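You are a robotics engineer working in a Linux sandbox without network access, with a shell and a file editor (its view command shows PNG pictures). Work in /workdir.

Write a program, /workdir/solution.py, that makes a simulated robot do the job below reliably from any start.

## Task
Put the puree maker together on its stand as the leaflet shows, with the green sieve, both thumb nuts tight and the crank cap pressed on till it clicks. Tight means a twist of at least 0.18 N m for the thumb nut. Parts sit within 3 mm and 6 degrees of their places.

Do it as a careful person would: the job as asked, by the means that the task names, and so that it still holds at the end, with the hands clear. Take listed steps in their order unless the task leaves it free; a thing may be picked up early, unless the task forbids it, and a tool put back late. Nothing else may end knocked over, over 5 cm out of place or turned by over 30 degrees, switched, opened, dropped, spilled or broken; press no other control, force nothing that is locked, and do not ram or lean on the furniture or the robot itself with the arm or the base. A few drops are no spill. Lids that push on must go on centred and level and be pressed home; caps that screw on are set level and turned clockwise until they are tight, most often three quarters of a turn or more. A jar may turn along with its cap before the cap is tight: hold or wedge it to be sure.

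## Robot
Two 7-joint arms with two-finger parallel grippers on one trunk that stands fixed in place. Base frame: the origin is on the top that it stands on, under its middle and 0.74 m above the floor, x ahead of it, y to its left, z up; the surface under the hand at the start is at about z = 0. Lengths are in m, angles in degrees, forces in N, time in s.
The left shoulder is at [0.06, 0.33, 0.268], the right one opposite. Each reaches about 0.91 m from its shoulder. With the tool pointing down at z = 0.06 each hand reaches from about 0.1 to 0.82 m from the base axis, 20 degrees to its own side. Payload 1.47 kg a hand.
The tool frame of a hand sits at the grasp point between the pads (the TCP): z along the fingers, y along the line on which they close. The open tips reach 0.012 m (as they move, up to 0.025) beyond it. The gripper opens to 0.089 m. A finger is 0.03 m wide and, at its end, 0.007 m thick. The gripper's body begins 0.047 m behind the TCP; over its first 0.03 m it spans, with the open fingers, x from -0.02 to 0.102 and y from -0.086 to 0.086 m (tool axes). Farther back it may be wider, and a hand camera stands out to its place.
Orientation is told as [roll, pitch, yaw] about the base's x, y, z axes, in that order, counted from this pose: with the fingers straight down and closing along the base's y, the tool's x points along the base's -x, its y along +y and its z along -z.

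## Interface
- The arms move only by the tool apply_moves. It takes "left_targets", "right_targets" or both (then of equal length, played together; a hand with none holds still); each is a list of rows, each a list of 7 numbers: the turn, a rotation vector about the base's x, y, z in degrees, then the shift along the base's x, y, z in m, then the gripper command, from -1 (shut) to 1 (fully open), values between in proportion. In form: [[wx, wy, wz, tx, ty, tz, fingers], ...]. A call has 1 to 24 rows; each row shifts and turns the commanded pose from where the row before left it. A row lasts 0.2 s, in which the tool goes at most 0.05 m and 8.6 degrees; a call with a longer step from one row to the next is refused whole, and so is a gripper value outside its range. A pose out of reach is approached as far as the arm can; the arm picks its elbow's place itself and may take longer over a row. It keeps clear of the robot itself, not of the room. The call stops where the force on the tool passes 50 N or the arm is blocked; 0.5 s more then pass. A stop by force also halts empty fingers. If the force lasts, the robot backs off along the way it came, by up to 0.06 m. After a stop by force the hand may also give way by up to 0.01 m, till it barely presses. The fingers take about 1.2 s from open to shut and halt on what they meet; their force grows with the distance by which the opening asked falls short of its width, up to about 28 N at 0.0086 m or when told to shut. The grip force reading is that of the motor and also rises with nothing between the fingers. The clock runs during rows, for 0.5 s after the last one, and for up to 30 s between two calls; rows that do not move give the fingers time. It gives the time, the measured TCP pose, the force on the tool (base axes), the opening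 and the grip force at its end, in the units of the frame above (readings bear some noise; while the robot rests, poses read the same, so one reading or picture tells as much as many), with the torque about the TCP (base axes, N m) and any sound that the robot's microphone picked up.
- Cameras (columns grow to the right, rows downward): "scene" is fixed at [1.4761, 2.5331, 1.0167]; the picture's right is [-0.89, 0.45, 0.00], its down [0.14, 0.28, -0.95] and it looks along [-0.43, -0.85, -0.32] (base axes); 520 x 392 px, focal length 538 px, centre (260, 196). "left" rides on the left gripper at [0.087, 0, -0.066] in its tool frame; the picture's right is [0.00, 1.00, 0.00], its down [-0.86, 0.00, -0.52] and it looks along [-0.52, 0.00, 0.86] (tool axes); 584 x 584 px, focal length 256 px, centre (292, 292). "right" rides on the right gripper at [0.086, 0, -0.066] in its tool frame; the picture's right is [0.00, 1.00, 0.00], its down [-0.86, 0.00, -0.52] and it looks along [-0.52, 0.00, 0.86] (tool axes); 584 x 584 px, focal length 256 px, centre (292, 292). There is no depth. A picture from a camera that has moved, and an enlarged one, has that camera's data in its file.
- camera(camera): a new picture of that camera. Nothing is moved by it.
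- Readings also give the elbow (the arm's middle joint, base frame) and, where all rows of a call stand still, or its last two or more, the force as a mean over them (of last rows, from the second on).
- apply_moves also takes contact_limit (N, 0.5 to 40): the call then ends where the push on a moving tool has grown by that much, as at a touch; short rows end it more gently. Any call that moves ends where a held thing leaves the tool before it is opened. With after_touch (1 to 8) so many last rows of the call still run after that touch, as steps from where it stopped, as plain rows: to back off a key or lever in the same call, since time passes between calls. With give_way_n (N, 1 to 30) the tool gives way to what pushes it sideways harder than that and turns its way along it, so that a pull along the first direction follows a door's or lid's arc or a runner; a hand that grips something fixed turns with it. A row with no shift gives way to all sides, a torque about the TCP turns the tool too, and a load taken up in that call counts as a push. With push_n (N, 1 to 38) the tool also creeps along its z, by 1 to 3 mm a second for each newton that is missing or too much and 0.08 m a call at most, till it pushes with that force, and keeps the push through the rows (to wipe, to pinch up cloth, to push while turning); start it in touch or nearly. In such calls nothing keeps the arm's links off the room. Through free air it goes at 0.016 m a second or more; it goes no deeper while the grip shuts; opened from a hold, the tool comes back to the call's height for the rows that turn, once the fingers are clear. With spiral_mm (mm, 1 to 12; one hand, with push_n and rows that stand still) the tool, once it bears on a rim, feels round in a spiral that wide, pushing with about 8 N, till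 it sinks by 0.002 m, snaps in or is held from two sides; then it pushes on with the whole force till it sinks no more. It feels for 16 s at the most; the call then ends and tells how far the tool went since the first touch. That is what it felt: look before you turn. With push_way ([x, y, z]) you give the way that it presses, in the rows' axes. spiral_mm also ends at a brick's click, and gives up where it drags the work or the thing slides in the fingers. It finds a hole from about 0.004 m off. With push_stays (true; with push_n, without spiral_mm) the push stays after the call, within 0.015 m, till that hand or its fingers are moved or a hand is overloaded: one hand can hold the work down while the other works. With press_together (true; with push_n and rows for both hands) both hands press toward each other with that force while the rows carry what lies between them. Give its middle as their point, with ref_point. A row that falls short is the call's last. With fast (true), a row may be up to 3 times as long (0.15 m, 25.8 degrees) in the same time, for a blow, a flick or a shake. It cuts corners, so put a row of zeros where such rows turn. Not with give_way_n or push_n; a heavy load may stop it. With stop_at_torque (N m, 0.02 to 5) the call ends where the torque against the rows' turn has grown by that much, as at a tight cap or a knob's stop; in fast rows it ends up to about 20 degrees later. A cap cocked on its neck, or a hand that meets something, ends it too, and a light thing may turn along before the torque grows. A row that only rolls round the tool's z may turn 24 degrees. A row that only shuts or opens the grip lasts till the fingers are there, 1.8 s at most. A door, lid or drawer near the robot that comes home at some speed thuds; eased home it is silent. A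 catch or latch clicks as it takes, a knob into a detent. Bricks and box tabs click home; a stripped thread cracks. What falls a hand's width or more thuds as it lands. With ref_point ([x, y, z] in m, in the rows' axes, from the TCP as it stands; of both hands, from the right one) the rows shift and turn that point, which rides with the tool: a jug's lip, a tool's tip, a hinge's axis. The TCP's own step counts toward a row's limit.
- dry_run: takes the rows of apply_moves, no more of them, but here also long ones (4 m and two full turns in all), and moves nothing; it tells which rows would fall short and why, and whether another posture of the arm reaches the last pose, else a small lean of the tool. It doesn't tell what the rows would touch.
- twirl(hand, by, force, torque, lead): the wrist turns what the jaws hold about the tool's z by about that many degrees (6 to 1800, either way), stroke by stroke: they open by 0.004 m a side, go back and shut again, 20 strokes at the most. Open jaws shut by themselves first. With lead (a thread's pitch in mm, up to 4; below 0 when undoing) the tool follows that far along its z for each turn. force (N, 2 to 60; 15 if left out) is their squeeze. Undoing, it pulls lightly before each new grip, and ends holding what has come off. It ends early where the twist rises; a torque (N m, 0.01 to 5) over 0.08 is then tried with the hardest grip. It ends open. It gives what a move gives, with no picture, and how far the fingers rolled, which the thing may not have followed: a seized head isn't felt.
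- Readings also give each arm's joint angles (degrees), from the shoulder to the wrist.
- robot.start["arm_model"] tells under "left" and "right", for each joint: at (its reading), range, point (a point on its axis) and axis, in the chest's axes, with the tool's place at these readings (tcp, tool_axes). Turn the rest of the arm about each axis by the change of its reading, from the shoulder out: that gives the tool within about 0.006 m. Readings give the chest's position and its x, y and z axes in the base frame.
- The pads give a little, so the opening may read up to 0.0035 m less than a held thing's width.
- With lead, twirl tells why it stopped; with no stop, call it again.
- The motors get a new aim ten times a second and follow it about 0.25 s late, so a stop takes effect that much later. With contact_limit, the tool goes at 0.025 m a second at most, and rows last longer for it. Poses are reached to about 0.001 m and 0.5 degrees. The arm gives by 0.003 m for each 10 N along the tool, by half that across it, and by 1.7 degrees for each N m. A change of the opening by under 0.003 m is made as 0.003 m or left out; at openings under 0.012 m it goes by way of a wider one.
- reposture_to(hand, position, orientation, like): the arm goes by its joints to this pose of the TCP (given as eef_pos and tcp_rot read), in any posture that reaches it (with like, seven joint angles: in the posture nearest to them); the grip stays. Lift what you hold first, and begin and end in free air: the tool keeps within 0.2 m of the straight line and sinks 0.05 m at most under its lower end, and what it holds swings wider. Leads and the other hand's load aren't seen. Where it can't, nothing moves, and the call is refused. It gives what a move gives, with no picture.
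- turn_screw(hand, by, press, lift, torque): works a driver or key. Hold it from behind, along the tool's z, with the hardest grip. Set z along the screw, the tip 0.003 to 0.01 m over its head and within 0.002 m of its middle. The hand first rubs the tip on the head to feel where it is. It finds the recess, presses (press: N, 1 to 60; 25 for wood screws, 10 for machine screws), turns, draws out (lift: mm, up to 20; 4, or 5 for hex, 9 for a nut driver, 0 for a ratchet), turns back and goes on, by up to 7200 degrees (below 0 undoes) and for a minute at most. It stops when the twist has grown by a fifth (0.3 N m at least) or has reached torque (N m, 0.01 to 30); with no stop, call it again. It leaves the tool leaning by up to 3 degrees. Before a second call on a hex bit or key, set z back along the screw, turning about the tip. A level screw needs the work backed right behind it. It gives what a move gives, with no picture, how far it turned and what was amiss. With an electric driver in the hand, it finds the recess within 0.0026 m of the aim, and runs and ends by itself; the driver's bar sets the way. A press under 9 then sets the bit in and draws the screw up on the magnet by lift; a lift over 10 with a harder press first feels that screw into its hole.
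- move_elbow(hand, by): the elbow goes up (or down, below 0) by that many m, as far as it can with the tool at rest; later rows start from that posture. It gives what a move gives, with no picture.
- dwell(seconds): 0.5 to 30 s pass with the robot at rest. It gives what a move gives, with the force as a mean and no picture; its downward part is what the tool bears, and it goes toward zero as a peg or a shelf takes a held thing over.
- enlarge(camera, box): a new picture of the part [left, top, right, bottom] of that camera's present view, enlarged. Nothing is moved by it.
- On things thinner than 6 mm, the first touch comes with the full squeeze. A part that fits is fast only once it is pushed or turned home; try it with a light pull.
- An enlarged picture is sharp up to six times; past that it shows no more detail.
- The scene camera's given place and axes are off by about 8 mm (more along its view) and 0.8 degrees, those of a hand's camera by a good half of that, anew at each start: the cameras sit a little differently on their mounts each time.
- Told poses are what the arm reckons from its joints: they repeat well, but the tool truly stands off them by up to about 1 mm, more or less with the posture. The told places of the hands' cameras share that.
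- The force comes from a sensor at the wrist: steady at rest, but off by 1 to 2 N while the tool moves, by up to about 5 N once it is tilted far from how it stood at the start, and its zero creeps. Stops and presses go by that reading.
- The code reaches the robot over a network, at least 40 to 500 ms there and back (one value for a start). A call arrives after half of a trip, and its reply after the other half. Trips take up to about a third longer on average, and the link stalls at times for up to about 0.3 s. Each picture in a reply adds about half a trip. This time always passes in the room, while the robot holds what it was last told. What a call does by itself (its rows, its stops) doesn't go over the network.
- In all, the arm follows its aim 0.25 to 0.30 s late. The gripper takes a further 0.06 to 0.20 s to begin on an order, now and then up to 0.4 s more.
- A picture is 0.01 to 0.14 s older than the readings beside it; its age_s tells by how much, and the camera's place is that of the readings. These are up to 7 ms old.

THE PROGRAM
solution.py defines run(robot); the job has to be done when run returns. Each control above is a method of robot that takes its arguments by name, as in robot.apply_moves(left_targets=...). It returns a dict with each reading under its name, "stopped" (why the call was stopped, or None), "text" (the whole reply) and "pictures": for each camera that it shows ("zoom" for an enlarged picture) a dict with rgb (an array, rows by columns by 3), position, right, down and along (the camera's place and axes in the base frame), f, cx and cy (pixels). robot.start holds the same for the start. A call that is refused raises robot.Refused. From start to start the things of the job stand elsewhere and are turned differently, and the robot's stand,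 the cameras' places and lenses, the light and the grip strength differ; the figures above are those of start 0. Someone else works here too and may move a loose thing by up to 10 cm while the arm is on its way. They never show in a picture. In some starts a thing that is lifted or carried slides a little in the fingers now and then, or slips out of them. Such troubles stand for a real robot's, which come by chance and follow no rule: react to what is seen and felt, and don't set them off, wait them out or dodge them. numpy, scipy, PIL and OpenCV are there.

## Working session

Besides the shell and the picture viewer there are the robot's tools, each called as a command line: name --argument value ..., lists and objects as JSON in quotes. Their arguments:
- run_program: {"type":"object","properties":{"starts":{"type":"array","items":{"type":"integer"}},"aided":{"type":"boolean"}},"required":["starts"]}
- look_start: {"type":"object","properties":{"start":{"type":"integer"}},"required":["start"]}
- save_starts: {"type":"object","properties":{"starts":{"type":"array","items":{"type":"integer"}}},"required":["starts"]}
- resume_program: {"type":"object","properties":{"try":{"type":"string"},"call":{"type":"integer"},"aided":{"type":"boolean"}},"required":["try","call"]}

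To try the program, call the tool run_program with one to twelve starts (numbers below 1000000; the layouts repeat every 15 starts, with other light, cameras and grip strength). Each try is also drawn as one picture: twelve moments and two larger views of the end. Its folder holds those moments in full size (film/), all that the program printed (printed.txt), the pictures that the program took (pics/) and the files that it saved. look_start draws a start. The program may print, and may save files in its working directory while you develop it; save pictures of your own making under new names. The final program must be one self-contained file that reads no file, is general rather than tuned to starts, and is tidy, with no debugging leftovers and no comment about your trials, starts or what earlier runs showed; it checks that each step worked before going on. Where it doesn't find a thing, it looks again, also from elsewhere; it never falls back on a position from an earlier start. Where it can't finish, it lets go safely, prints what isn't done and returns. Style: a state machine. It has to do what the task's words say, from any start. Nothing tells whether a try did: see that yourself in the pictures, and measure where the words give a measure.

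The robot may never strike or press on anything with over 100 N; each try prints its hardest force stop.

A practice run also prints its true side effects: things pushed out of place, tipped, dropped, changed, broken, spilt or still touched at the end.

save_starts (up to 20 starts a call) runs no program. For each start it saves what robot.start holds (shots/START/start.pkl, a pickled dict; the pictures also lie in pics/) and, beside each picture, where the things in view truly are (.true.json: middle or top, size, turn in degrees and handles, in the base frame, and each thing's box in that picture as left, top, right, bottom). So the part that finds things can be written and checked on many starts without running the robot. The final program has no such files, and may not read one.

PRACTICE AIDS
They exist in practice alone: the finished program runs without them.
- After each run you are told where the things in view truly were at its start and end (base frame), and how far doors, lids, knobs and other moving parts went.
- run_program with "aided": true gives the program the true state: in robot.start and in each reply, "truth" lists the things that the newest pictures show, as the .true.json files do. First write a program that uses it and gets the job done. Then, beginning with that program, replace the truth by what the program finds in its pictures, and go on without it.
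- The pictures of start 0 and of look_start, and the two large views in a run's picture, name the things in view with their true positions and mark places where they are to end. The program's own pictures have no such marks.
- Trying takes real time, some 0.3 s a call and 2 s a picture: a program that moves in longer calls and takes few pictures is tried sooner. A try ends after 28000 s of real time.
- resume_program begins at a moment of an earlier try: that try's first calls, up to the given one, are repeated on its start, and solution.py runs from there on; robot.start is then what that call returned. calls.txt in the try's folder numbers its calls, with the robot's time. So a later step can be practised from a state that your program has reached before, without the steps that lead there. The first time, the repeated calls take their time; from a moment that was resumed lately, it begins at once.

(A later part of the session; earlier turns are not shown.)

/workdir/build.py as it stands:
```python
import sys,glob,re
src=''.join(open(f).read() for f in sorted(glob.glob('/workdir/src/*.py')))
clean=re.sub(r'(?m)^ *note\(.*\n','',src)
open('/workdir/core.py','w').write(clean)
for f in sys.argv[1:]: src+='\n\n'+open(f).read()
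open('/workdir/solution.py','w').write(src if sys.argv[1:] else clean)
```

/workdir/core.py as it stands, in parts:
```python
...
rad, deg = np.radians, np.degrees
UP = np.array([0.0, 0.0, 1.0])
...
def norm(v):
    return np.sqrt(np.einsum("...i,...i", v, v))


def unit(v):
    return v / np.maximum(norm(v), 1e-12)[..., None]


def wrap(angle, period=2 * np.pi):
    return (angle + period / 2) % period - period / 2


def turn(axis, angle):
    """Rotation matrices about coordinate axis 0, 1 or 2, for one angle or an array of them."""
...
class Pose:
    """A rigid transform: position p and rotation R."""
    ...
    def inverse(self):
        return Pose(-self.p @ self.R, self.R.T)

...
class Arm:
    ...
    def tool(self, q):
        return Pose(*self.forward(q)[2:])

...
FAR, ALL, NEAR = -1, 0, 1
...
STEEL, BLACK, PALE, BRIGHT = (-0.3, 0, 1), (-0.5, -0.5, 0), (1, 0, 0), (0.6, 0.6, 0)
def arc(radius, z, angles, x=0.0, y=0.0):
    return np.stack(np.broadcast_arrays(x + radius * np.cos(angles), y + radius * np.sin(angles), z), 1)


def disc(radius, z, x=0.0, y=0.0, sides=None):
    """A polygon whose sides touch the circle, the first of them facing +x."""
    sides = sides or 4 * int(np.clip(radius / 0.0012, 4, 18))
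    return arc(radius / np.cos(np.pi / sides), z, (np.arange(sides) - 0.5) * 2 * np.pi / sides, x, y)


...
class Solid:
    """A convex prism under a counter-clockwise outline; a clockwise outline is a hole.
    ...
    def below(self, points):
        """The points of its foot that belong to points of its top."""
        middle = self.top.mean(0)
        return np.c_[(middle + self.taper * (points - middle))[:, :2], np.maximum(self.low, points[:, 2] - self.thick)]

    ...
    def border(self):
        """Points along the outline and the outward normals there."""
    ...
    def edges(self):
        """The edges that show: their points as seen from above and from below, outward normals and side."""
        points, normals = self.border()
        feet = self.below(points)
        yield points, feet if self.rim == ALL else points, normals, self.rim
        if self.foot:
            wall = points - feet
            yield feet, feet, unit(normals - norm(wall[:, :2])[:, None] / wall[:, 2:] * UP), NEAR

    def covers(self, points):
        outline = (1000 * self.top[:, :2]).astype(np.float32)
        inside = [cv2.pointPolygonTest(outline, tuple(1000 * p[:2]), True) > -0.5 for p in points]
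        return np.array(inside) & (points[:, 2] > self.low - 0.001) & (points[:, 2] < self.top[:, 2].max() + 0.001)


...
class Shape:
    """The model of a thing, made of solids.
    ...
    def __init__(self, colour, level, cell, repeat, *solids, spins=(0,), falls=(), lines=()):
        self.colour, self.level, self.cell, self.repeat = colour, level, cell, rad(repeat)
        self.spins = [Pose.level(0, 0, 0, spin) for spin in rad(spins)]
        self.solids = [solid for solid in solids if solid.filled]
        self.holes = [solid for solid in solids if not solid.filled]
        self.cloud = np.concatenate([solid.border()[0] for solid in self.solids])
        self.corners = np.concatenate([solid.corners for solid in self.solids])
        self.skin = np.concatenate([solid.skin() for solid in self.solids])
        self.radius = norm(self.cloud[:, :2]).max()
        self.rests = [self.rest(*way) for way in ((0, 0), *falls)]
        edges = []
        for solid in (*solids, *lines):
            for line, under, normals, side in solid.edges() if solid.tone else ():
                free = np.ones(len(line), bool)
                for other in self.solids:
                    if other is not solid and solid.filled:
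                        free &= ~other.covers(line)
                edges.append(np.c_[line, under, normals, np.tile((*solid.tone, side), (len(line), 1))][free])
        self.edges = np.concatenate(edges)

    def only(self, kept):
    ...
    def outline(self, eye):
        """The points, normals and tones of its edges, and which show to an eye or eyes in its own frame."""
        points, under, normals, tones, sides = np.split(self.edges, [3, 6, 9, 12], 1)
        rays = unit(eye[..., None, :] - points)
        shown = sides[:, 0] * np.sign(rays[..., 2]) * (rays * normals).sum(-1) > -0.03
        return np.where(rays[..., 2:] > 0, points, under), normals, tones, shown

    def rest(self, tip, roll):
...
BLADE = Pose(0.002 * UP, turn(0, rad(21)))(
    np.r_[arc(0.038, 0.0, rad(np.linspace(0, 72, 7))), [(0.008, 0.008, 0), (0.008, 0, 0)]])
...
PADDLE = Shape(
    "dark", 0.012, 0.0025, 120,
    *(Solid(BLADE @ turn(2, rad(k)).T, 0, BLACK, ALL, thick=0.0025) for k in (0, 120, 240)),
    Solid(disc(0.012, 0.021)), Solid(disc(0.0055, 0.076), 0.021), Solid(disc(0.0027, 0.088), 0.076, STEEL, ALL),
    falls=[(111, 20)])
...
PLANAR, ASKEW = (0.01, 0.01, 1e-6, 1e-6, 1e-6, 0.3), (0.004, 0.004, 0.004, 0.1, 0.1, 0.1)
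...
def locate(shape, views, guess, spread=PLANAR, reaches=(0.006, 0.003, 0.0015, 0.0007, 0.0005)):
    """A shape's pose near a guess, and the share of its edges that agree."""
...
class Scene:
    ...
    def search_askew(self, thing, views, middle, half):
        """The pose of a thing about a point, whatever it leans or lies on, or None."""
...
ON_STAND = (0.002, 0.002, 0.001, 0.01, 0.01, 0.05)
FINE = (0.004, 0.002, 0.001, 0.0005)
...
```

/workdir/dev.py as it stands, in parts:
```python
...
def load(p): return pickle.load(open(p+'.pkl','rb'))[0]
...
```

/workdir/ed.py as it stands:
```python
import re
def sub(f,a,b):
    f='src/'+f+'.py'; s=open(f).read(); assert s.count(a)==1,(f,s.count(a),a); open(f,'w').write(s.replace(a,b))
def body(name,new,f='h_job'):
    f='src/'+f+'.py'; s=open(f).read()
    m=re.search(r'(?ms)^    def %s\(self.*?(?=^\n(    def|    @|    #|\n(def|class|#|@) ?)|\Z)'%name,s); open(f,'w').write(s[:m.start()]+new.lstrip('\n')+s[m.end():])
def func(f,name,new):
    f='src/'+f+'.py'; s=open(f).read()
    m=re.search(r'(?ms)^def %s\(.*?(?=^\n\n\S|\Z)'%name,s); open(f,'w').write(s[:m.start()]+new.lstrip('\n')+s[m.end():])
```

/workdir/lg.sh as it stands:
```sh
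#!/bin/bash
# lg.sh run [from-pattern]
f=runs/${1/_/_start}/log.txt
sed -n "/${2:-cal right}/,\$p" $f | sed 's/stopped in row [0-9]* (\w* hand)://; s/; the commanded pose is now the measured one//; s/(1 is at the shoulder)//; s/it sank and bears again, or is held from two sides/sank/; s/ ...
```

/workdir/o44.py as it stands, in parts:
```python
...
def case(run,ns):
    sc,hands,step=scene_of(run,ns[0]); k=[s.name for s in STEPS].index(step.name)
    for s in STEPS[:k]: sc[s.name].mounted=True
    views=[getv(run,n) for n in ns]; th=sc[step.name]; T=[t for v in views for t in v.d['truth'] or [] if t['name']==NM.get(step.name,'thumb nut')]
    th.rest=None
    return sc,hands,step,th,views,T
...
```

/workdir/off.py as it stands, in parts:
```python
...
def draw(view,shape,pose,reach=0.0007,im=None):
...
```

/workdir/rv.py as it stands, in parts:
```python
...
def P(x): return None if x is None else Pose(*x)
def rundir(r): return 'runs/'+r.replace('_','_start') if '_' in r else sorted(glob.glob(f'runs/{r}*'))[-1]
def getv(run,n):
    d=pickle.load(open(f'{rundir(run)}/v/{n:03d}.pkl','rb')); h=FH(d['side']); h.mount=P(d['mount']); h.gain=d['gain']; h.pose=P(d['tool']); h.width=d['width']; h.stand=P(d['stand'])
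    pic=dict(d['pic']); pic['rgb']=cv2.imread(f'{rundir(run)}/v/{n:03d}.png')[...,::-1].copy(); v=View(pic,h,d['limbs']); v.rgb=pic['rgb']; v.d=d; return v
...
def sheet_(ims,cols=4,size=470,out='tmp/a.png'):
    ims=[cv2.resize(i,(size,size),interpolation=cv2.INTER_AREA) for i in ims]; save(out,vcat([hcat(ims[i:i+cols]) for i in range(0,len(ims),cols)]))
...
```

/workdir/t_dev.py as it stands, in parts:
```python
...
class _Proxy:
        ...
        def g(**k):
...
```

```bash
cd /workdir && export OMP_NUM_THREADS=1; ./lg.sh 027_153 "DROPPED hopper" 150 | grep -v "search . None" | head -24; echo;  ./lg.sh 027_142 "DROPPED crank" 150 | grep -v "search . None" | head -24; echo; ./lg.sh 027_145 "DROPPED crank" 150 | grep -v "search . None" | head -24
```

```text
135s c85 v25 DROPPED hopper 0.92 at [-0.00 -0.00 0.17]
135s c85 v25   carried True 0.03 [16 -9 -14 -10 -1 19 0]
135s c85 v25   LOST [0.29 0.20 0.23] 0.0248
142s c89 v25   RETAKE [0.45 0.09 -0.24] 0.00
146s c94 v26   TRUTH (([0.03 0.16 0.0290], 177))
146s c94 v26   search 0 [0.39 0.17 0.00]
151s c96 v27   TRUTH (([0.03 0.16 0.0290], 177))
157s c100 v29   askew 1.9 0.77 [0.39 0.17 0.02] 177.2
157s c100 v29   EXAMINE 3 0 None
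157s c100 v29   ROOM paddle 0.04
172s c103 v30 PADDLE left cost 9.4 aside 13 [-24 -5 15 155 -23 30 -80] [4 -7 10 157 -25 28 -85] ()
176s c107 v31   hover [0.00 2.6] 3.0 0.09
176s c107 v31   shun pick
196s c116 v32 PADDLE right cost 7.7 aside 0 [56 50 5 71 -4 59 -30] [85 -4 -22 153 -3 31 -10] ()
200s c120 v33   hover [0.85 1.1] 4.4 0.06
203s c123 v34   search 0 [0.43 0.27 -0.0000]
214s c128 v35   TRUTH (([-0.06 0.18 0.0480], 27))
221s c132 v37   askew 1.5 0.61 [0.42 0.27 0.03] 26.4
221s c132 v37   EXAMINE 3 0 None
247s c139 v37 PADDLE right cost 5.6 FALLEN 26.4 0.00 lean 26.4 0.0110 [0.22 -0.0200 0.00] [87 48 -28 88 -4 34 35] [85 -4 -22 153 -3 31 20]
255s c144 v37   TURN 0.0120
275s c158 v38   search 0 [0.22 -0.02 -0.00]
286s c163 v39   TRUTH (([0.22 -0.01 0.0440], 0))
306s c171 v41   askew 1.7 0.59 [0.22 -0.02 0.02] 0.07

957s c372 v93 DROPPED crank low at [0.00 -0.00 0.17]
957s c372 v93   touch [-0.54 -1.7 35.0] [-0.20 0.50 0.30]
957s c372 v93   LOST [0.30 -0.19 0.20] 0.0447
964s c376 v93   RETAKE [-0.02 -0.57 -0.18] 0.0107
970s c381 v94   TRUTH (([0.01 -0.03 0.13], 103))
981s c389 v98   askew 1.4 0.64 [0.29 -0.22 0.12] 103.9
981s c389 v98   search 4 [0.29 -0.21 0.15]
1008s c394 v99   TRUTH (([0.01 -0.03 0.13], 103))
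1025s c401 v101   askew 1.3 0.36 [0.29 -0.19 0.13] 71.2
1025s c401 v101   EXAMINE 3 0 None
1038s c403 v101 CRANK right cost 12.7 FALLEN 71.2 0.00 lean 47.2 0.0245 [0.24 0.0400 0.00] [-42 -36 86 133 3 86 130] [26 22 29 128 12 47 45]
1048s c408 v101   TURN 0.0075
1068s c422 v106   askew 1.8 0.82 [0.30 -0.23 0.11] 87.2
1068s c422 v106   search 4 [0.32 -0.24 0.13]
1093s c424 v107   TRUTH (([0.03 -0.03 0.11], 89))
1103s c428 v109   askew 1.7 0.61 [0.30 -0.23 0.11] 88.6
1103s c428 v109   EXAMINE 3 0 None
1128s c437 v114   askew 1.8 0.82 [0.30 -0.23 0.11] 88.3
1128s c437 v114   search 4 [0.32 -0.24 0.13]
1149s c439 v115   TRUTH (([0.03 -0.03 0.11], 89))
1160s c443 v117   askew 1.7 0.59 [0.30 -0.23 0.11] 88.3
1160s c443 v117   EXAMINE 3 0 None
1183s c452 v122   askew 1.7 0.81 [0.30 -0.23 0.11] 88.9
1183s c452 v122   search 4 [0.32 -0.24 0.13]

944s c388 v94 DROPPED crank 0.52 at [0.01 0.06 0.19]
944s c388 v94   carried False 0.0300 [-5 -8 -1 2 0 6 42]
944s c388 v94   LOST [0.35 0.14 0.22] 0.0448
948s c392 v95   TRUTH (([0.01 0.01 0.10], 33))
970s c403 v99   askew 1.4 0.59 [0.31 0.18 0.10] 30.8
970s c403 v99   search 4 [0.28 0.17 0.09]
989s c405 v100   TRUTH (([0.01 0.01 0.10], 33))
995s c409 v102   askew 1.3 0.41 [0.31 0.18 0.10] 31.7
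995s c409 v102   EXAMINE 3 0 None
1016s c414 v105   askew 1.3 0.47 [0.33 0.18 0.09] 53.9
1016s c414 v105   search 2 [0.34 0.18 0.06]
1030s c416 v106   TRUTH (([0.01 0.01 0.10], 33))
1036s c420 v108   askew 1.2 0.30 [0.31 0.18 0.11] 37.7
1036s c420 v108   EXAMINE 3 0 None
1065s c429 v113   askew 1.3 0.58 [0.31 0.18 0.10] 31.2
1065s c429 v113   search 4 [0.28 0.17 0.09]
1085s c431 v114   TRUTH (([0.01 0.01 0.10], 33))
1090s c435 v116   askew 1.3 0.39 [0.31 0.18 0.10] 32.3
1090s c435 v116   EXAMINE 3 0 None
1110s c440 v119   askew 1.3 0.49 [0.34 0.18 0.09] 57.1
1110s c440 v119   search 2 [0.34 0.18 0.06]
1122s c442 v120   TRUTH (([0.01 0.01 0.10], 33))
1128s c446 v122   askew 1.5 0.43 [0.31 0.18 0.10] 32.7
1128s c446 v122   EXAMINE 3 0 None
```

```bash
cd /workdir && export OMP_NUM_THREADS=1; cat o44.py o45.py o46.py; ./lg.sh 027_150 "DROPPED paddle" 150 | head -14
```

```text
from rv import *
import core
NM={'bowl':'puree bowl','hopper':'puree hopper','green sieve':'fine sieve','paddle':'puree paddle','bridge bar':'bridge bar','crank':'puree crank','crank cap':'crank cap'}
def case(run,ns):
    sc,hands,step=scene_of(run,ns[0]); k=[s.name for s in STEPS].index(step.name)
    for s in STEPS[:k]: sc[s.name].mounted=True
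    views=[getv(run,n) for n in ns]; th=sc[step.name]; T=[t for v in views for t in v.d['truth'] or [] if t['name']==NM.get(step.name,'thumb nut')]
    th.rest=None
    return sc,hands,step,th,views,T
mid=lambda th:th.pose((th.shape.corners.min(0)+th.shape.corners.max(0))/2)
if __name__=='__main__':
  out={}
  for run,ns in (('026_131',(26,27,28)),('026_138',(36,37,38)),('026_139',(32,33,34)),('026_136',(61,62,63)),('026_132',(58,59,60)),('026_137',(63,64,65)),('026_135',(69,70,71)),('026_134',(55,56,57)),('026_130',(41,42,43)),('016_14',(48,49,50)),('015_2',(119,120,121)))[int(sys.argv[1])::2]:
    sc,hands,step,th,views,T=case(run,ns); t0=time.time()
    if th.pose is None: th.pose=sc.search_askew(th,views,views[0].tool.p,.15); ok=th.pose is not None
    else: ok=sc.identify(th,views)
    print(run,th.name,T[0]['centre'],T[0]['tilt'],'->',ok and (mid(th),round(deg(th.pose.tilt)),th.rest and (th.askew,round(th.rest.tip),round(th.rest.roll))),f'{time.time()-t0:.0f}s',flush=True)
    if ok: out[run]=ns,th.pose.p,th.pose.R
  pickle.dump(out,open(f'tmp/ask{sys.argv[1]}.pkl','wb'))
from o44 import *
import re
src=open('src/d_view.py').read(); src=src[src.index('def contrast'):]
exec(src.replace('default_rng(0)','default_rng(SEED[0])'),core.__dict__); core.SEED=[0]; core.note=lambda *a:print(*[np.round(x,3) if not isinstance(x,str) else x for x in a],flush=True)
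for run,ns in eval(sys.argv[1]):
  for seed in range(3):
    core.SEED[0]=seed; sc,hands,step,th,views,T=case(run,ns); print(run,T and T[0]['centre'],end=' '); sc.search_askew(th,views,views[0].tool.p,.15)
from o44 import *
A={**pickle.load(open('tmp/ask0.pkl','rb')),**pickle.load(open('tmp/ask1.pkl','rb'))}
sc,hands,step,th,views,T=case('026_137',(63,64,65)); p=sc.search_askew(th,views,views[0].tool.p,.08); A['026_137']=((63,64,65),p.p,p.R)
for run,(ns,p,R) in A.items():
    sc,hands,step,th,views,T=case(run,ns); f=th.pose=Pose(p,R); t0=time.time()
    th.rest=next((r for r in th.shape.rests if abs(r.tip-deg(f.tilt))<.5 and th.skin[:,2].min()<.002),None) or th.shape.rest(deg(f.tilt),deg(np.arctan2(f.R[2,1],-f.R[2,0])))
    pl=Planner(step,sc,hands).best()
    print(run,th.name,th.askew,round(th.rest.tip),pl and (pl.hand.side,round(pl.cost,1),'lean',round(180-deg((th.pose@pl.grasp.tool).tilt)),round(180-deg((pl.goal@pl.grasp.tool).tilt)),'goal',pl.goal.p,round(deg(pl.goal.tilt)),pl.grasp.width,deg(pl.pick).round(),deg(pl.place).round()),f'{time.time()-t0:.0f}s',flush=True)
491s c263 v67 DROPPED paddle 0.80 at [-0.01 0.01 0.15]
491s c263 v67   carried False 0.0300 [-9 -3 10 -9 -4 11 -1]
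491s c263 v67   LOST [0.32 0.19 0.21] 0.0315
495s c267 v68   TRUTH (([0.01 -0.01 0.11], 87))
520s c278 v72   askew 1.2 0.54 [0.31 0.19 0.11] 87.4
520s c278 v72   search 4 [0.33 0.17 0.11]
538s c280 v73   TRUTH (([0.01 -0.01 0.11], 87))
545s c284 v75   askew 0.91 0.26 [0.31 0.17 0.13] 11.8
545s c284 v75   EXAMINE 3 0.15 (111, 20, [0.36 0.17 0.05], -139.0)
564s c289 v78   askew 1.0 0.42 [0.31 0.08 0.03] 47.1
564s c289 v78   search 2 None
589s c297 v82   askew 0.83 0.34 [0.29 0.09 0.04] 85.6
589s c297 v82   search 4 None
616s c301 v84   askew 0.97 0.39 [0.34 0.08 0.03] 98.3
```

```bash
cd /workdir && export OMP_NUM_THREADS=1; cat > o51.py <<'E'
from o44 import *
ims=[]
for run,ns in (('027_148',(53,54,55)),('027_144',(91,92,93))):
    sc,hands,step,th,views,T=case(run,ns); p=P(getv(run,ns[-1]+1).d['things']['paddle'][0]) if run=='x' else sc.search_askew(th,views,np.array(T[0]['centre']),.04)
    print(p.p,deg(p.tilt)); ims+=[draw(v,th.shape,p) for v in views]
sheet_(ims,3,584)
E
python3 o51.py
```

```text
[0.2649 0.0932 0.1097] 95.6544386156807
[ 0.3431 -0.0349  0.0388] 113.2302714198663
```

View /workdir/tmp/a.png

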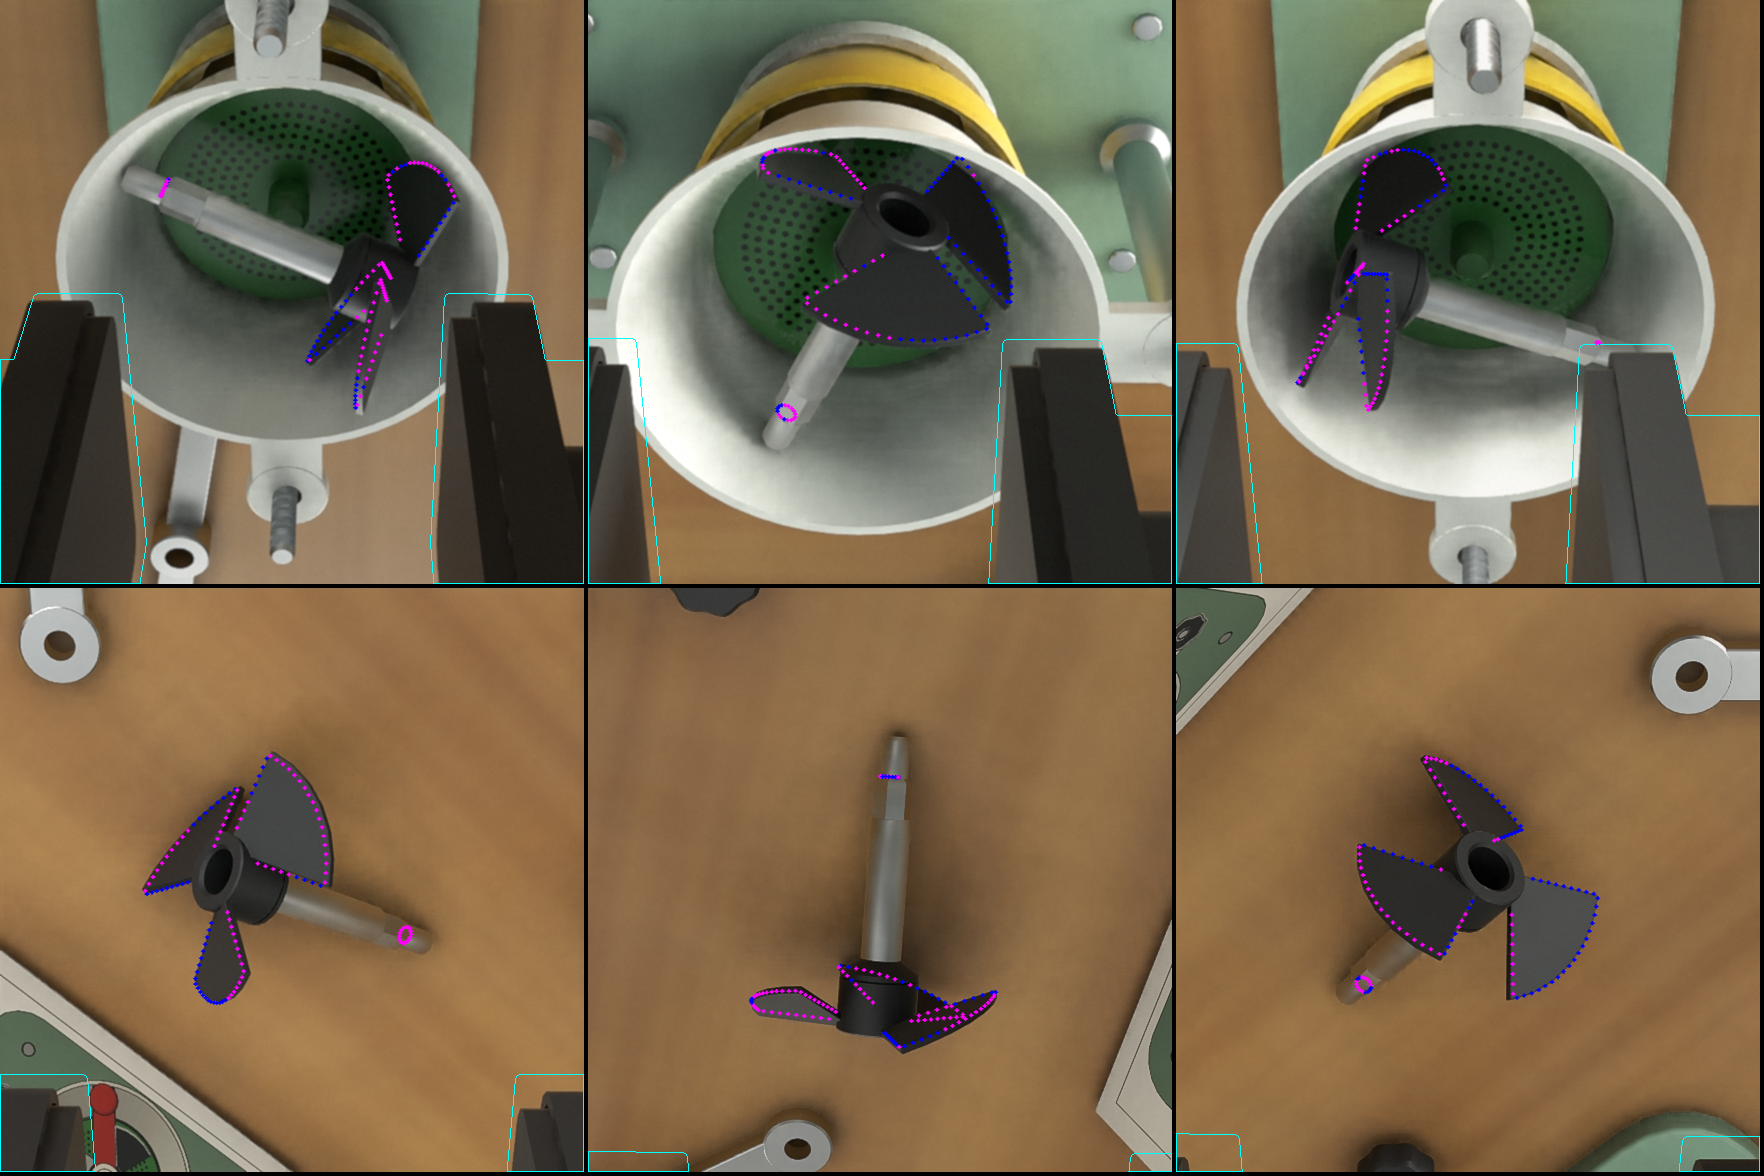

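```bash
cd /workdir && export OMP_NUM_THREADS=1; cp -r src tmp/src_v9; cat > o52.py <<'E'
# paddle upright regression: refit stored views
from rv import *
import core
res={}
for run in [f'024_{s}' for s in (105,112,113,114,115,116,117,118,119,120,121,122)]+[f'021_{s}' for s in (45,46,47,49,50,51)]:
    try: fs=sorted(glob.glob(rundir(run)+'/v/*.pkl'))
    except Exception: continue
    k=0
    for f in fs:
        d=pickle.load(open(f,'rb'))
        if d['step']!='paddle' or d['fn'][0] not in('measure','release','measure_held'): continue
        n=int(f[-7:-4]); v=getv(run,n)
        if d['fn'][0]=='release': g=P(d['goal']); p,q=locate(PADDLE,[v],g,ON_STAND,FINE); kind='check'
        elif d['fn'][0]=='measure_held': g=v.tool@P(d['held']); p,q=locate(PADDLE,[v],g,(.0007,.0007,.0005,.01,.01,.03),FINE); kind='held'
        else: g=P(d['things']['paddle'][0]); p,q=locate(PADDLE,[v],g); kind='hover' if v.tool.p[2]>.1 else 'down'
        T=[t for t in d['truth'] or [] if t['name']=='puree paddle']
        res.setdefault(kind,[]).append([q,norm((p.p-g.p)[:2])*1000,norm(p.p[:2]-T[0]['centre'][:2])*1000 if T and kind in('hover','down') else 0,abs(deg(wrap(p.yaw-g.yaw)))])
for k,r in res.items(): r=np.array(r); print(k,len(r),'q mean/min',r[:,0].mean().round(2),r[:,0].min().round(2),'shift',r[:,1].mean().round(2),r[:,1].max().round(2),'truth',r[:,2].mean().round(2),'yaw',r[:,3].mean().round(2),r[:,3].max().round(2))
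E
python3 o52.py
python3 - <<'E'
from ed import *
sub('c_shape','''        """The edges that show: their points as seen from above and from below, outward normals and side."""
        points, normals = self.border()
        feet = self.below(points)
        yield points, feet if self.rim == ALL else points, normals, self.rim
        if self.foot:
            wall = points - feet
            yield feet, feet, unit(normals - norm(wall[:, :2])[:, None] / wall[:, 2:] * UP), NEAR
''','''        """Rows for the edges that show: point as seen from above and from below, normals of wall and top, tone, side."""
        points, normals = self.border()
        feet, face = self.below(points), unit(np.cross(self.top, np.roll(self.top, -1, 0)).sum(0))
        lines = [(points, feet if self.rim == ALL else points, normals, self.rim)]
        if self.foot:
            wall = points - feet
            lines.append((feet, feet, unit(normals - norm(wall[:, :2])[:, None] / wall[:, 2:] * UP), NEAR))
        return np.concatenate([np.c_[(*line, np.tile((*face * np.sign(face[2]), *self.tone, side), (len(points), 1)))]
                               for *line, side in lines])
''')
sub('c_shape','''        edges = []
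        for solid in (*solids, *lines):
            for line, under, normals, side in solid.edges() if solid.tone else ():
                free = np.ones(len(line), bool)
                for other in self.solids:
                    if other is not solid and solid.filled:
                        free &= ~other.covers(line)
                edges.append(np.c_[line, under, normals, np.tile((*solid.tone, side), (len(line), 1))][free])
        self.edges = np.concatenate(edges)
''','''        self.edges = np.concatenate([self.bare_edges(solid) for solid in (*solids, *lines) if solid.tone])

    def bare_edges(self, solid):
        """A solid's edges but for those within the other solids."""
        edges = solid.edges()
        for other in self.solids:
            if other is not solid and solid.filled:
                edges = edges[~other.covers(edges[:, :3])] if len(edges) else edges
        return edges
''')
sub('c_shape','''        points, under, normals, tones, sides = np.split(self.edges, [3, 6, 9, 12], 1)
        rays = unit(eye[..., None, :] - points)
        shown = sides[:, 0] * np.sign(rays[..., 2]) * (rays * normals).sum(-1) > -0.03
        return np.where(rays[..., 2:] > 0, points, under), normals, tones, shown
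''','''        points, under, normals, faces, tones, sides = np.split(self.edges, [3, 6, 9, 12, 15], 1)
        rays = unit(eye[..., None, :] - points)
        above = np.sign((rays * faces).sum(-1))
        shown = sides[:, 0] * above * (rays * normals).sum(-1) > -0.03
        return np.where(above[..., None] > 0, points, under), normals, tones, shown
''')
sub('c_shape','0, BLACK, ALL, thick=0.0025)','-0.001, BLACK, foot=True, thick=0.0025)')
E
python3 build.py t_dev.py >/dev/null; python3 o52.py; python3 o51.py
```

```text
hover 25 q mean/min 0.56 0.0 shift 0.63 1.75 truth 30.16 yaw 0.41 1.12
down 21 q mean/min 0.61 0.46 shift 0.41 1.13 truth 2.46 yaw 0.48 2.16
held 44 q mean/min 0.63 0.2 shift 0.63 3.37 truth 0.0 yaw 0.77 5.44
check 22 q mean/min 0.46 0.19 shift 1.12 2.66 truth 0.0 yaw 1.1 4.45
hover 25 q mean/min 0.61 0.0 shift 0.64 1.73 truth 30.08 yaw 0.25 0.98
down 21 q mean/min 0.67 0.51 shift 0.53 1.12 truth 2.36 yaw 0.52 1.42
held 44 q mean/min 0.7 0.21 shift 0.97 3.34 truth 0.0 yaw 0.72 3.43
check 22 q mean/min 0.52 0.22 shift 1.22 2.67 truth 0.0 yaw 1.37 5.2
[0.2646 0.0936 0.1074] 95.75246093068519
[ 0.3429 -0.0346  0.0381] 113.36701037533993
```

View /workdir/tmp/a.png

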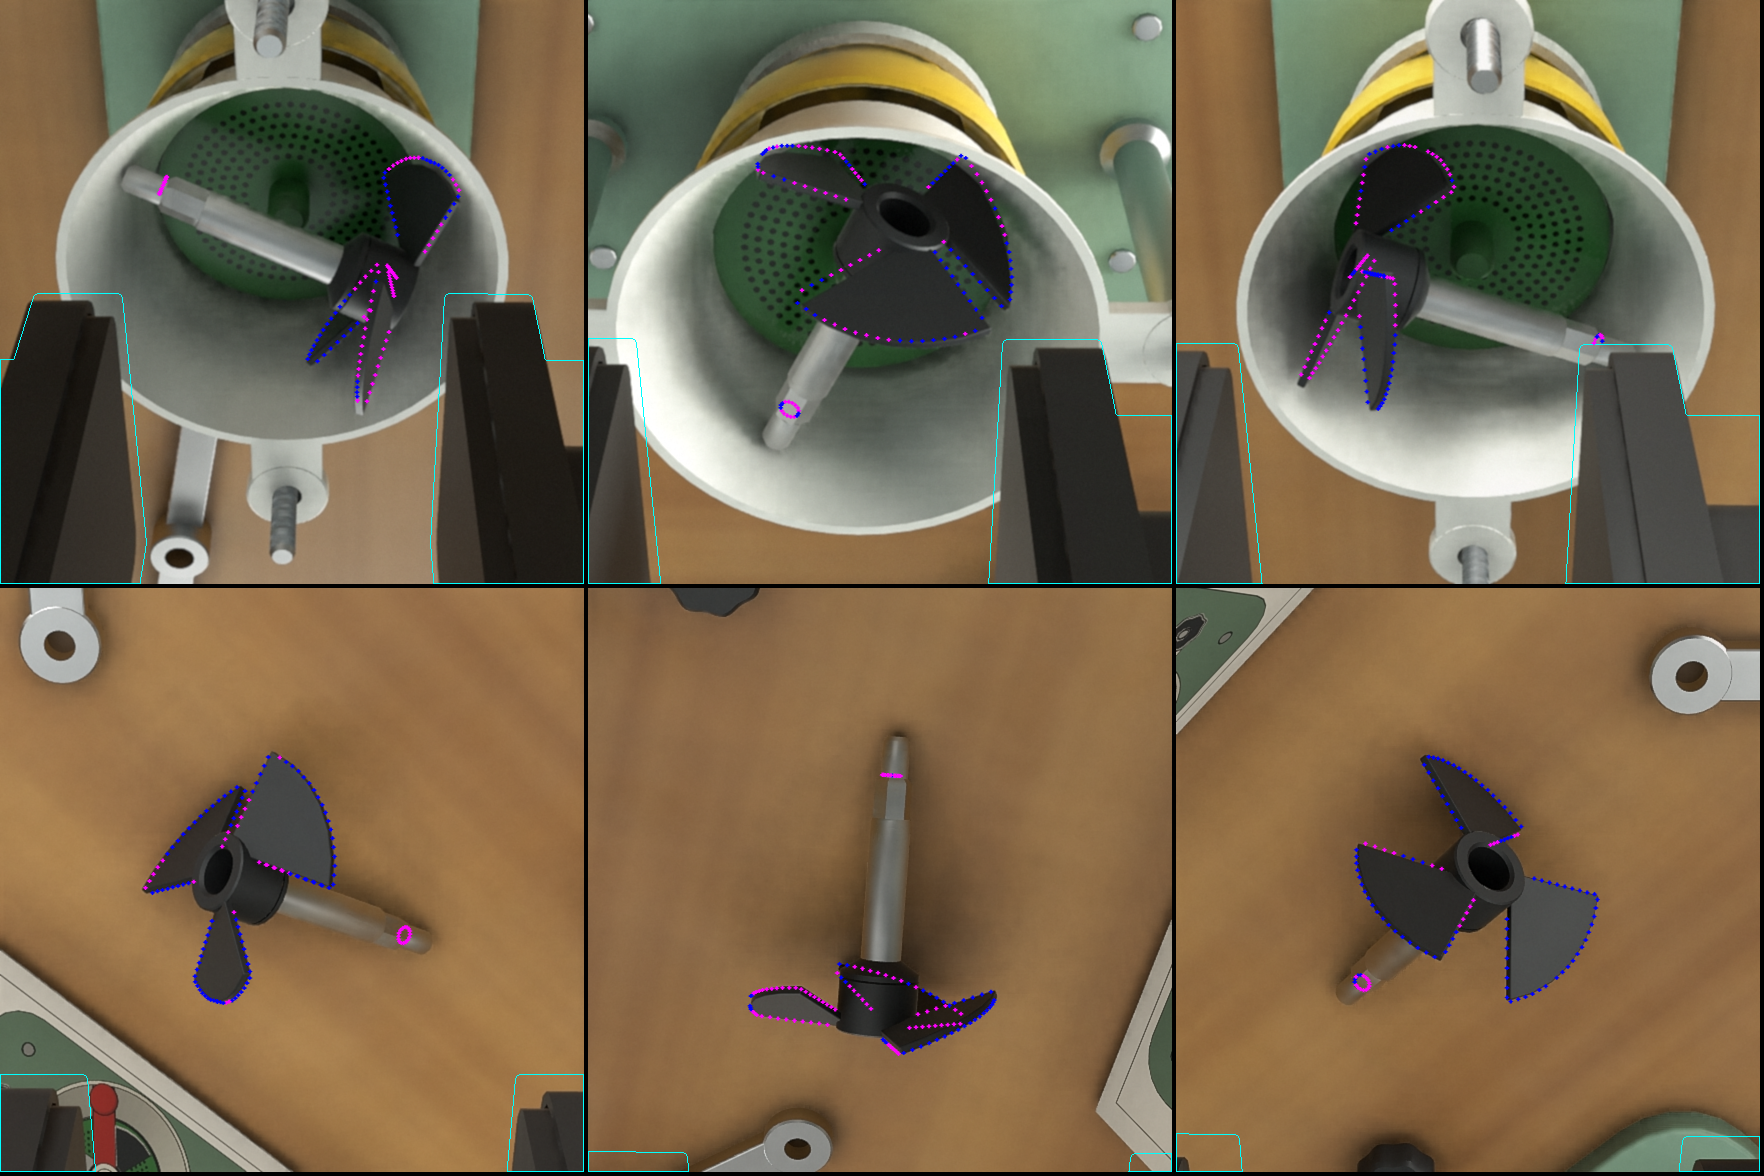

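```bash
cd /workdir && export OMP_NUM_THREADS=1; cat > o53.py <<'E'
# fit blade parameters
from o44 import *
from scipy.optimize import least_squares
def mk(k):
    z0,slope,r,a0,a1,th,yo=k
    B=Pose(z0*1e-3*UP,turn(0,rad(slope)))(np.r_[arc(r*1e-3,0.,rad(np.linspace(a0,a1,7))),arc(.0105,0.,rad(np.array([a1+yo,a0])))])
    return Shape("dark",.012,.0025,120,*(Solid(B@turn(2,rad(a)).T,-0.01,BLACK,foot=True,thick=th*1e-3) for a in(0,120,240)),Solid(disc(.012,.021)),Solid(disc(.0055,.076),.021),Solid(disc(.0027,.088),.076,STEEL,ALL))
C=[]
for run in [f'024_{s}' for s in (105,112,113,114,115,117,118,119,120,121)]:
    for f in sorted(glob.glob(rundir(run)+'/v/*.pkl')):
        d=pickle.load(open(f,'rb'))
        if d['step']=='paddle' and d['fn'][0]=='measure' and d['tool'][0][2]<.1: C.append(([getv(run,int(f[-7:-4])-1),getv(run,int(f[-7:-4]))],P(d['things']['paddle'][0]),PLANAR)); break
for run,ns in (('027_148',(57,58,59)),('027_144',(91,92,93)),('027_144',(79,80,81)),('027_144',(70,71,72))):
    sc,hands,step,th,views,T=case(run,ns); p=sc.search_askew(th,views,np.array(T[0]['centre']),.04)
    if p: C+=[([v],p,ASKEW) for v in views]
print(len(C))
def score(k):
    s=mk(k); return np.mean([locate(s,v,p,sp,(.002,.001,.0005))[1] for v,p,sp in C])
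k=np.array([2,21,38,0,72,2.5,-25.]); best=score(k); print(best)
for step in (1,.5,.5,.25):
    for i,d in enumerate((.6,1,.4,1.5,1.5,.5,12)):
        for sg in(1,-1):
            while True:
                kk=k.copy(); kk[i]+=sg*d*step; s=score(kk)
                if s>best+.001: k,best=kk,s
                else: break
    print(k,best,flush=True)
E
time python3 o53.py
```

```text
19
0.6010699480971817
[  2.   21.   38.    0.   72.    2.5 -37. ] 0.6070757918897969
[  2.   21.   38.   -1.5  72.    2.5 -37. ] 0.6162772554285705
[  2.   21.   38.   -1.5  72.    2.5 -37. ] 0.6162772554285705
[  2.     21.     38.     -1.5    72.      2.375 -34.   ] 0.6232088213387357
real	0m43.529s
user	0m42.989s
sys	0m0.939s
```

```bash
cd /workdir && export OMP_NUM_THREADS=1; cat > o54.py <<'E'
from rv import *
OLD=Shape("dark",.012,.0025,120,*(Solid(BLADE@turn(2,rad(a)).T,0,BLACK,ALL,thick=.0025) for a in(0,120,240)),Solid(disc(.012,.021)),Solid(disc(.0055,.076),.021),Solid(disc(.0027,.088),.076,STEEL,ALL))
for S in (OLD,PADDLE):
  res={}
  for run in [f'024_{s}' for s in (105,112,113,114,115,116,117,118,119,120,121,122)]+[f'021_{s}' for s in (45,46,47,49,50,51)]:
    down=None
    for f in sorted(glob.glob(rundir(run)+'/v/*.pkl')):
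        d=pickle.load(open(f,'rb'))
        if d['step']!='paddle' or d['fn'][0] not in('measure','release','measure_held'): continue
        n=int(f[-7:-4]); v=getv(run,n); Tl=v.tool.inverse()
        if d['fn'][0]=='release':
            g=P(d['goal']); p,q=locate(S,[v],g,ON_STAND,FINE); res.setdefault('check-goal',[]).append([q,*(Tl(p.p)-Tl(g.p))*1000])
        elif d['fn'][0]=='measure_held':
            if down is None: continue
            g=v.tool@P(d['held']); p,q=locate(S,[v],g,(.0007,.0007,.0005,.01,.01,.03),FINE); res.setdefault('held-down',[]).append([q,*(Tl(p.p)-down*(1,0,1))*1000]); down=None
        else:
            g=P(d['things']['paddle'][0]); p,q=locate(S,[v],g)
            if v.tool.p[2]>.1: hov=p
            elif q>.4: down=Tl(p.p); res.setdefault('down-hover',[]).append([q,*(Tl(p.p)-Tl(hov.p))*1000])
  for k,r in res.items(): r=np.array(r); print(k,len(r),np.median(r,0).round(2),r.std(0).round(2))
E
python3 o54.py
```

```text
down-hover 21 [ 0.6   0.12 -0.03  0.  ] [0.08 0.39 0.28 0.08]
held-down 21 [ 0.68  0.19 -0.24  0.  ] [0.13 0.69 0.66 0.41]
check-goal 22 [ 0.5   0.15  0.12 -0.35] [0.12 1.07 0.65 0.87]
down-hover 21 [ 0.69 -0.07 -0.01  0.  ] [0.08 0.36 0.31 0.08]
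held-down 21 [ 0.74 -0.26 -0.25  0.06] [0.11 0.65 0.67 0.3 ]
check-goal 22 [ 0.56 -0.36  0.2   0.25] [0.12 1.07 0.72 1.31]
```

```bash
cd /workdir && export OMP_NUM_THREADS=1; sed -i 's/views\[0\].tool.p,.15)/(np.array(T[0]["centre"])+(.01,.01,0),.05) if len(ns)==3 else (views[0].tool.p,.15))/; s/sc.search_askew(th,views,(np/sc.search_askew(th,views,*(np/' o45.py; tail -1 o45.py; (python3 o45.py "[('027_143',(58,59,60,61)),('027_143',(64,65,66)),('027_143',(62,63)),('027_150',(69,70,71,72)),('027_150',(73,74,75))]" > tmp/a.txt &  python3 o45.py "[('027_148',(49,50,51,52)),('027_148',(53,54,55)),('027_148',(57,58,59)),('027_144',(56,57,58,59)),('027_144',(95,96,97)),('027_143',(74,75))]" > tmp/b.txt; wait); cat tmp/a.txt tmp/b.txt
```

```text
    core.SEED[0]=seed; sc,hands,step,th,views,T=case(run,ns); print(run,T and T[0]['centre'],end=' '); sc.search_askew(th,views,*(np.array(T[0]["centre"])+(.01,.01,0),.05) if len(ns)==3 else (views[0].tool.p,.15))
027_143 [0.176, 0.112, 0.105]   askew 1.119 0.451 [0.182 0.089 0.132] 11.703
027_143 [0.176, 0.112, 0.105]   askew 1.163 0.482 [0.18  0.086 0.132] 22.835
027_143 [0.176, 0.112, 0.105]   askew 1.125 0.457 [0.182 0.089 0.132] 11.532
027_143 [0.176, 0.112, 0.105]   askew 0.891 0.24 [0.198 0.091 0.139] 13.645
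027_143 [0.176, 0.112, 0.105]   askew 0.939 0.256 [0.197 0.091 0.135] 12.776
027_143 [0.176, 0.112, 0.105]   askew 0.901 0.203 [0.196 0.092 0.138] 12.645
027_143 [0.176, 0.112, 0.105]   askew 1.126 0.388 [0.168 0.118 0.069] 101.421
027_143 [0.176, 0.112, 0.105]   askew 1.139 0.477 [0.163 0.113 0.137] 3.511
027_143 [0.176, 0.112, 0.105]   askew 1.275 0.52 [0.165 0.112 0.128] 9.116
027_150 [0.295, 0.198, 0.111]   askew 1.089 0.484 [0.309 0.159 0.127] 34.71
027_150 [0.295, 0.198, 0.111]   askew 1.09 0.45 [0.309 0.161 0.13 ] 36.078
027_150 [0.295, 0.198, 0.111]   askew 1.255 0.593 [0.309 0.187 0.107] 87.145
027_150 [0.295, 0.198, 0.111]   askew 0.936 0.283 [0.319 0.186 0.112] 32.675
027_150 [0.295, 0.198, 0.111]   askew 1.069 0.384 [0.309 0.188 0.107] 86.449
027_150 [0.295, 0.198, 0.111]   askew 0.907 0.224 [0.305 0.175 0.133] 8.593
027_148 [0.226, 0.112, 0.104]   askew 1.121 0.458 [0.237 0.084 0.131] 21.407
027_148 [0.226, 0.112, 0.104]   askew 1.14 0.498 [0.238 0.081 0.13 ] 22.414
027_148 [0.226, 0.112, 0.104]   askew 1.116 0.463 [0.253 0.106 0.13 ] 16.339
027_148 [0.226, 0.112, 0.104]   askew 1.159 0.428 [0.24  0.105 0.105] 95.55
027_148 [0.226, 0.112, 0.104]   askew 1.155 0.424 [0.24  0.105 0.105] 95.536
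027_148 [0.226, 0.112, 0.104]   askew 1.215 0.456 [0.24  0.104 0.104] 96.157
027_148 [0.382, 0.024, 0.02]   askew 0.804 0.227 [0.376 0.022 0.044] 27.323
027_148 [0.382, 0.024, 0.02]   askew 0.856 0.313 [0.396 0.024 0.036] 30.131
027_148 [0.382, 0.024, 0.02]   askew 0.842 0.272 [0.398 0.023 0.033] 27.059
027_144 [0.365, -0.097, 0.021]   askew 0.786 0.344 [0.307 0.16  0.079] 43.705
027_144 [0.365, -0.097, 0.021]   askew 0.788 0.34 [0.305 0.159 0.078] 41.307
027_144 [0.365, -0.097, 0.021]   askew 0.758 0.316 [0.307 0.16  0.079] 47.693
027_144 [0.362, 0.001, 0.019]   askew 1.197 0.382 [ 0.352 -0.008  0.028] 114.099
027_144 [0.362, 0.001, 0.019]   askew 1.173 0.36 [ 0.352 -0.008  0.027] 113.859
027_144 [0.362, 0.001, 0.019]   askew 1.106 0.374 [ 0.352 -0.008  0.027] 113.866
027_143 [0.176, 0.112, 0.105]   askew 1.147 0.435 [0.166 0.112 0.128] 7.087
027_143 [0.176, 0.112, 0.105]   askew 1.133 0.428 [0.181 0.155 0.12 ] 37.926
027_143 [0.176, 0.112, 0.105]   askew 1.15 0.455 [0.197 0.114 0.144] 16.581
```

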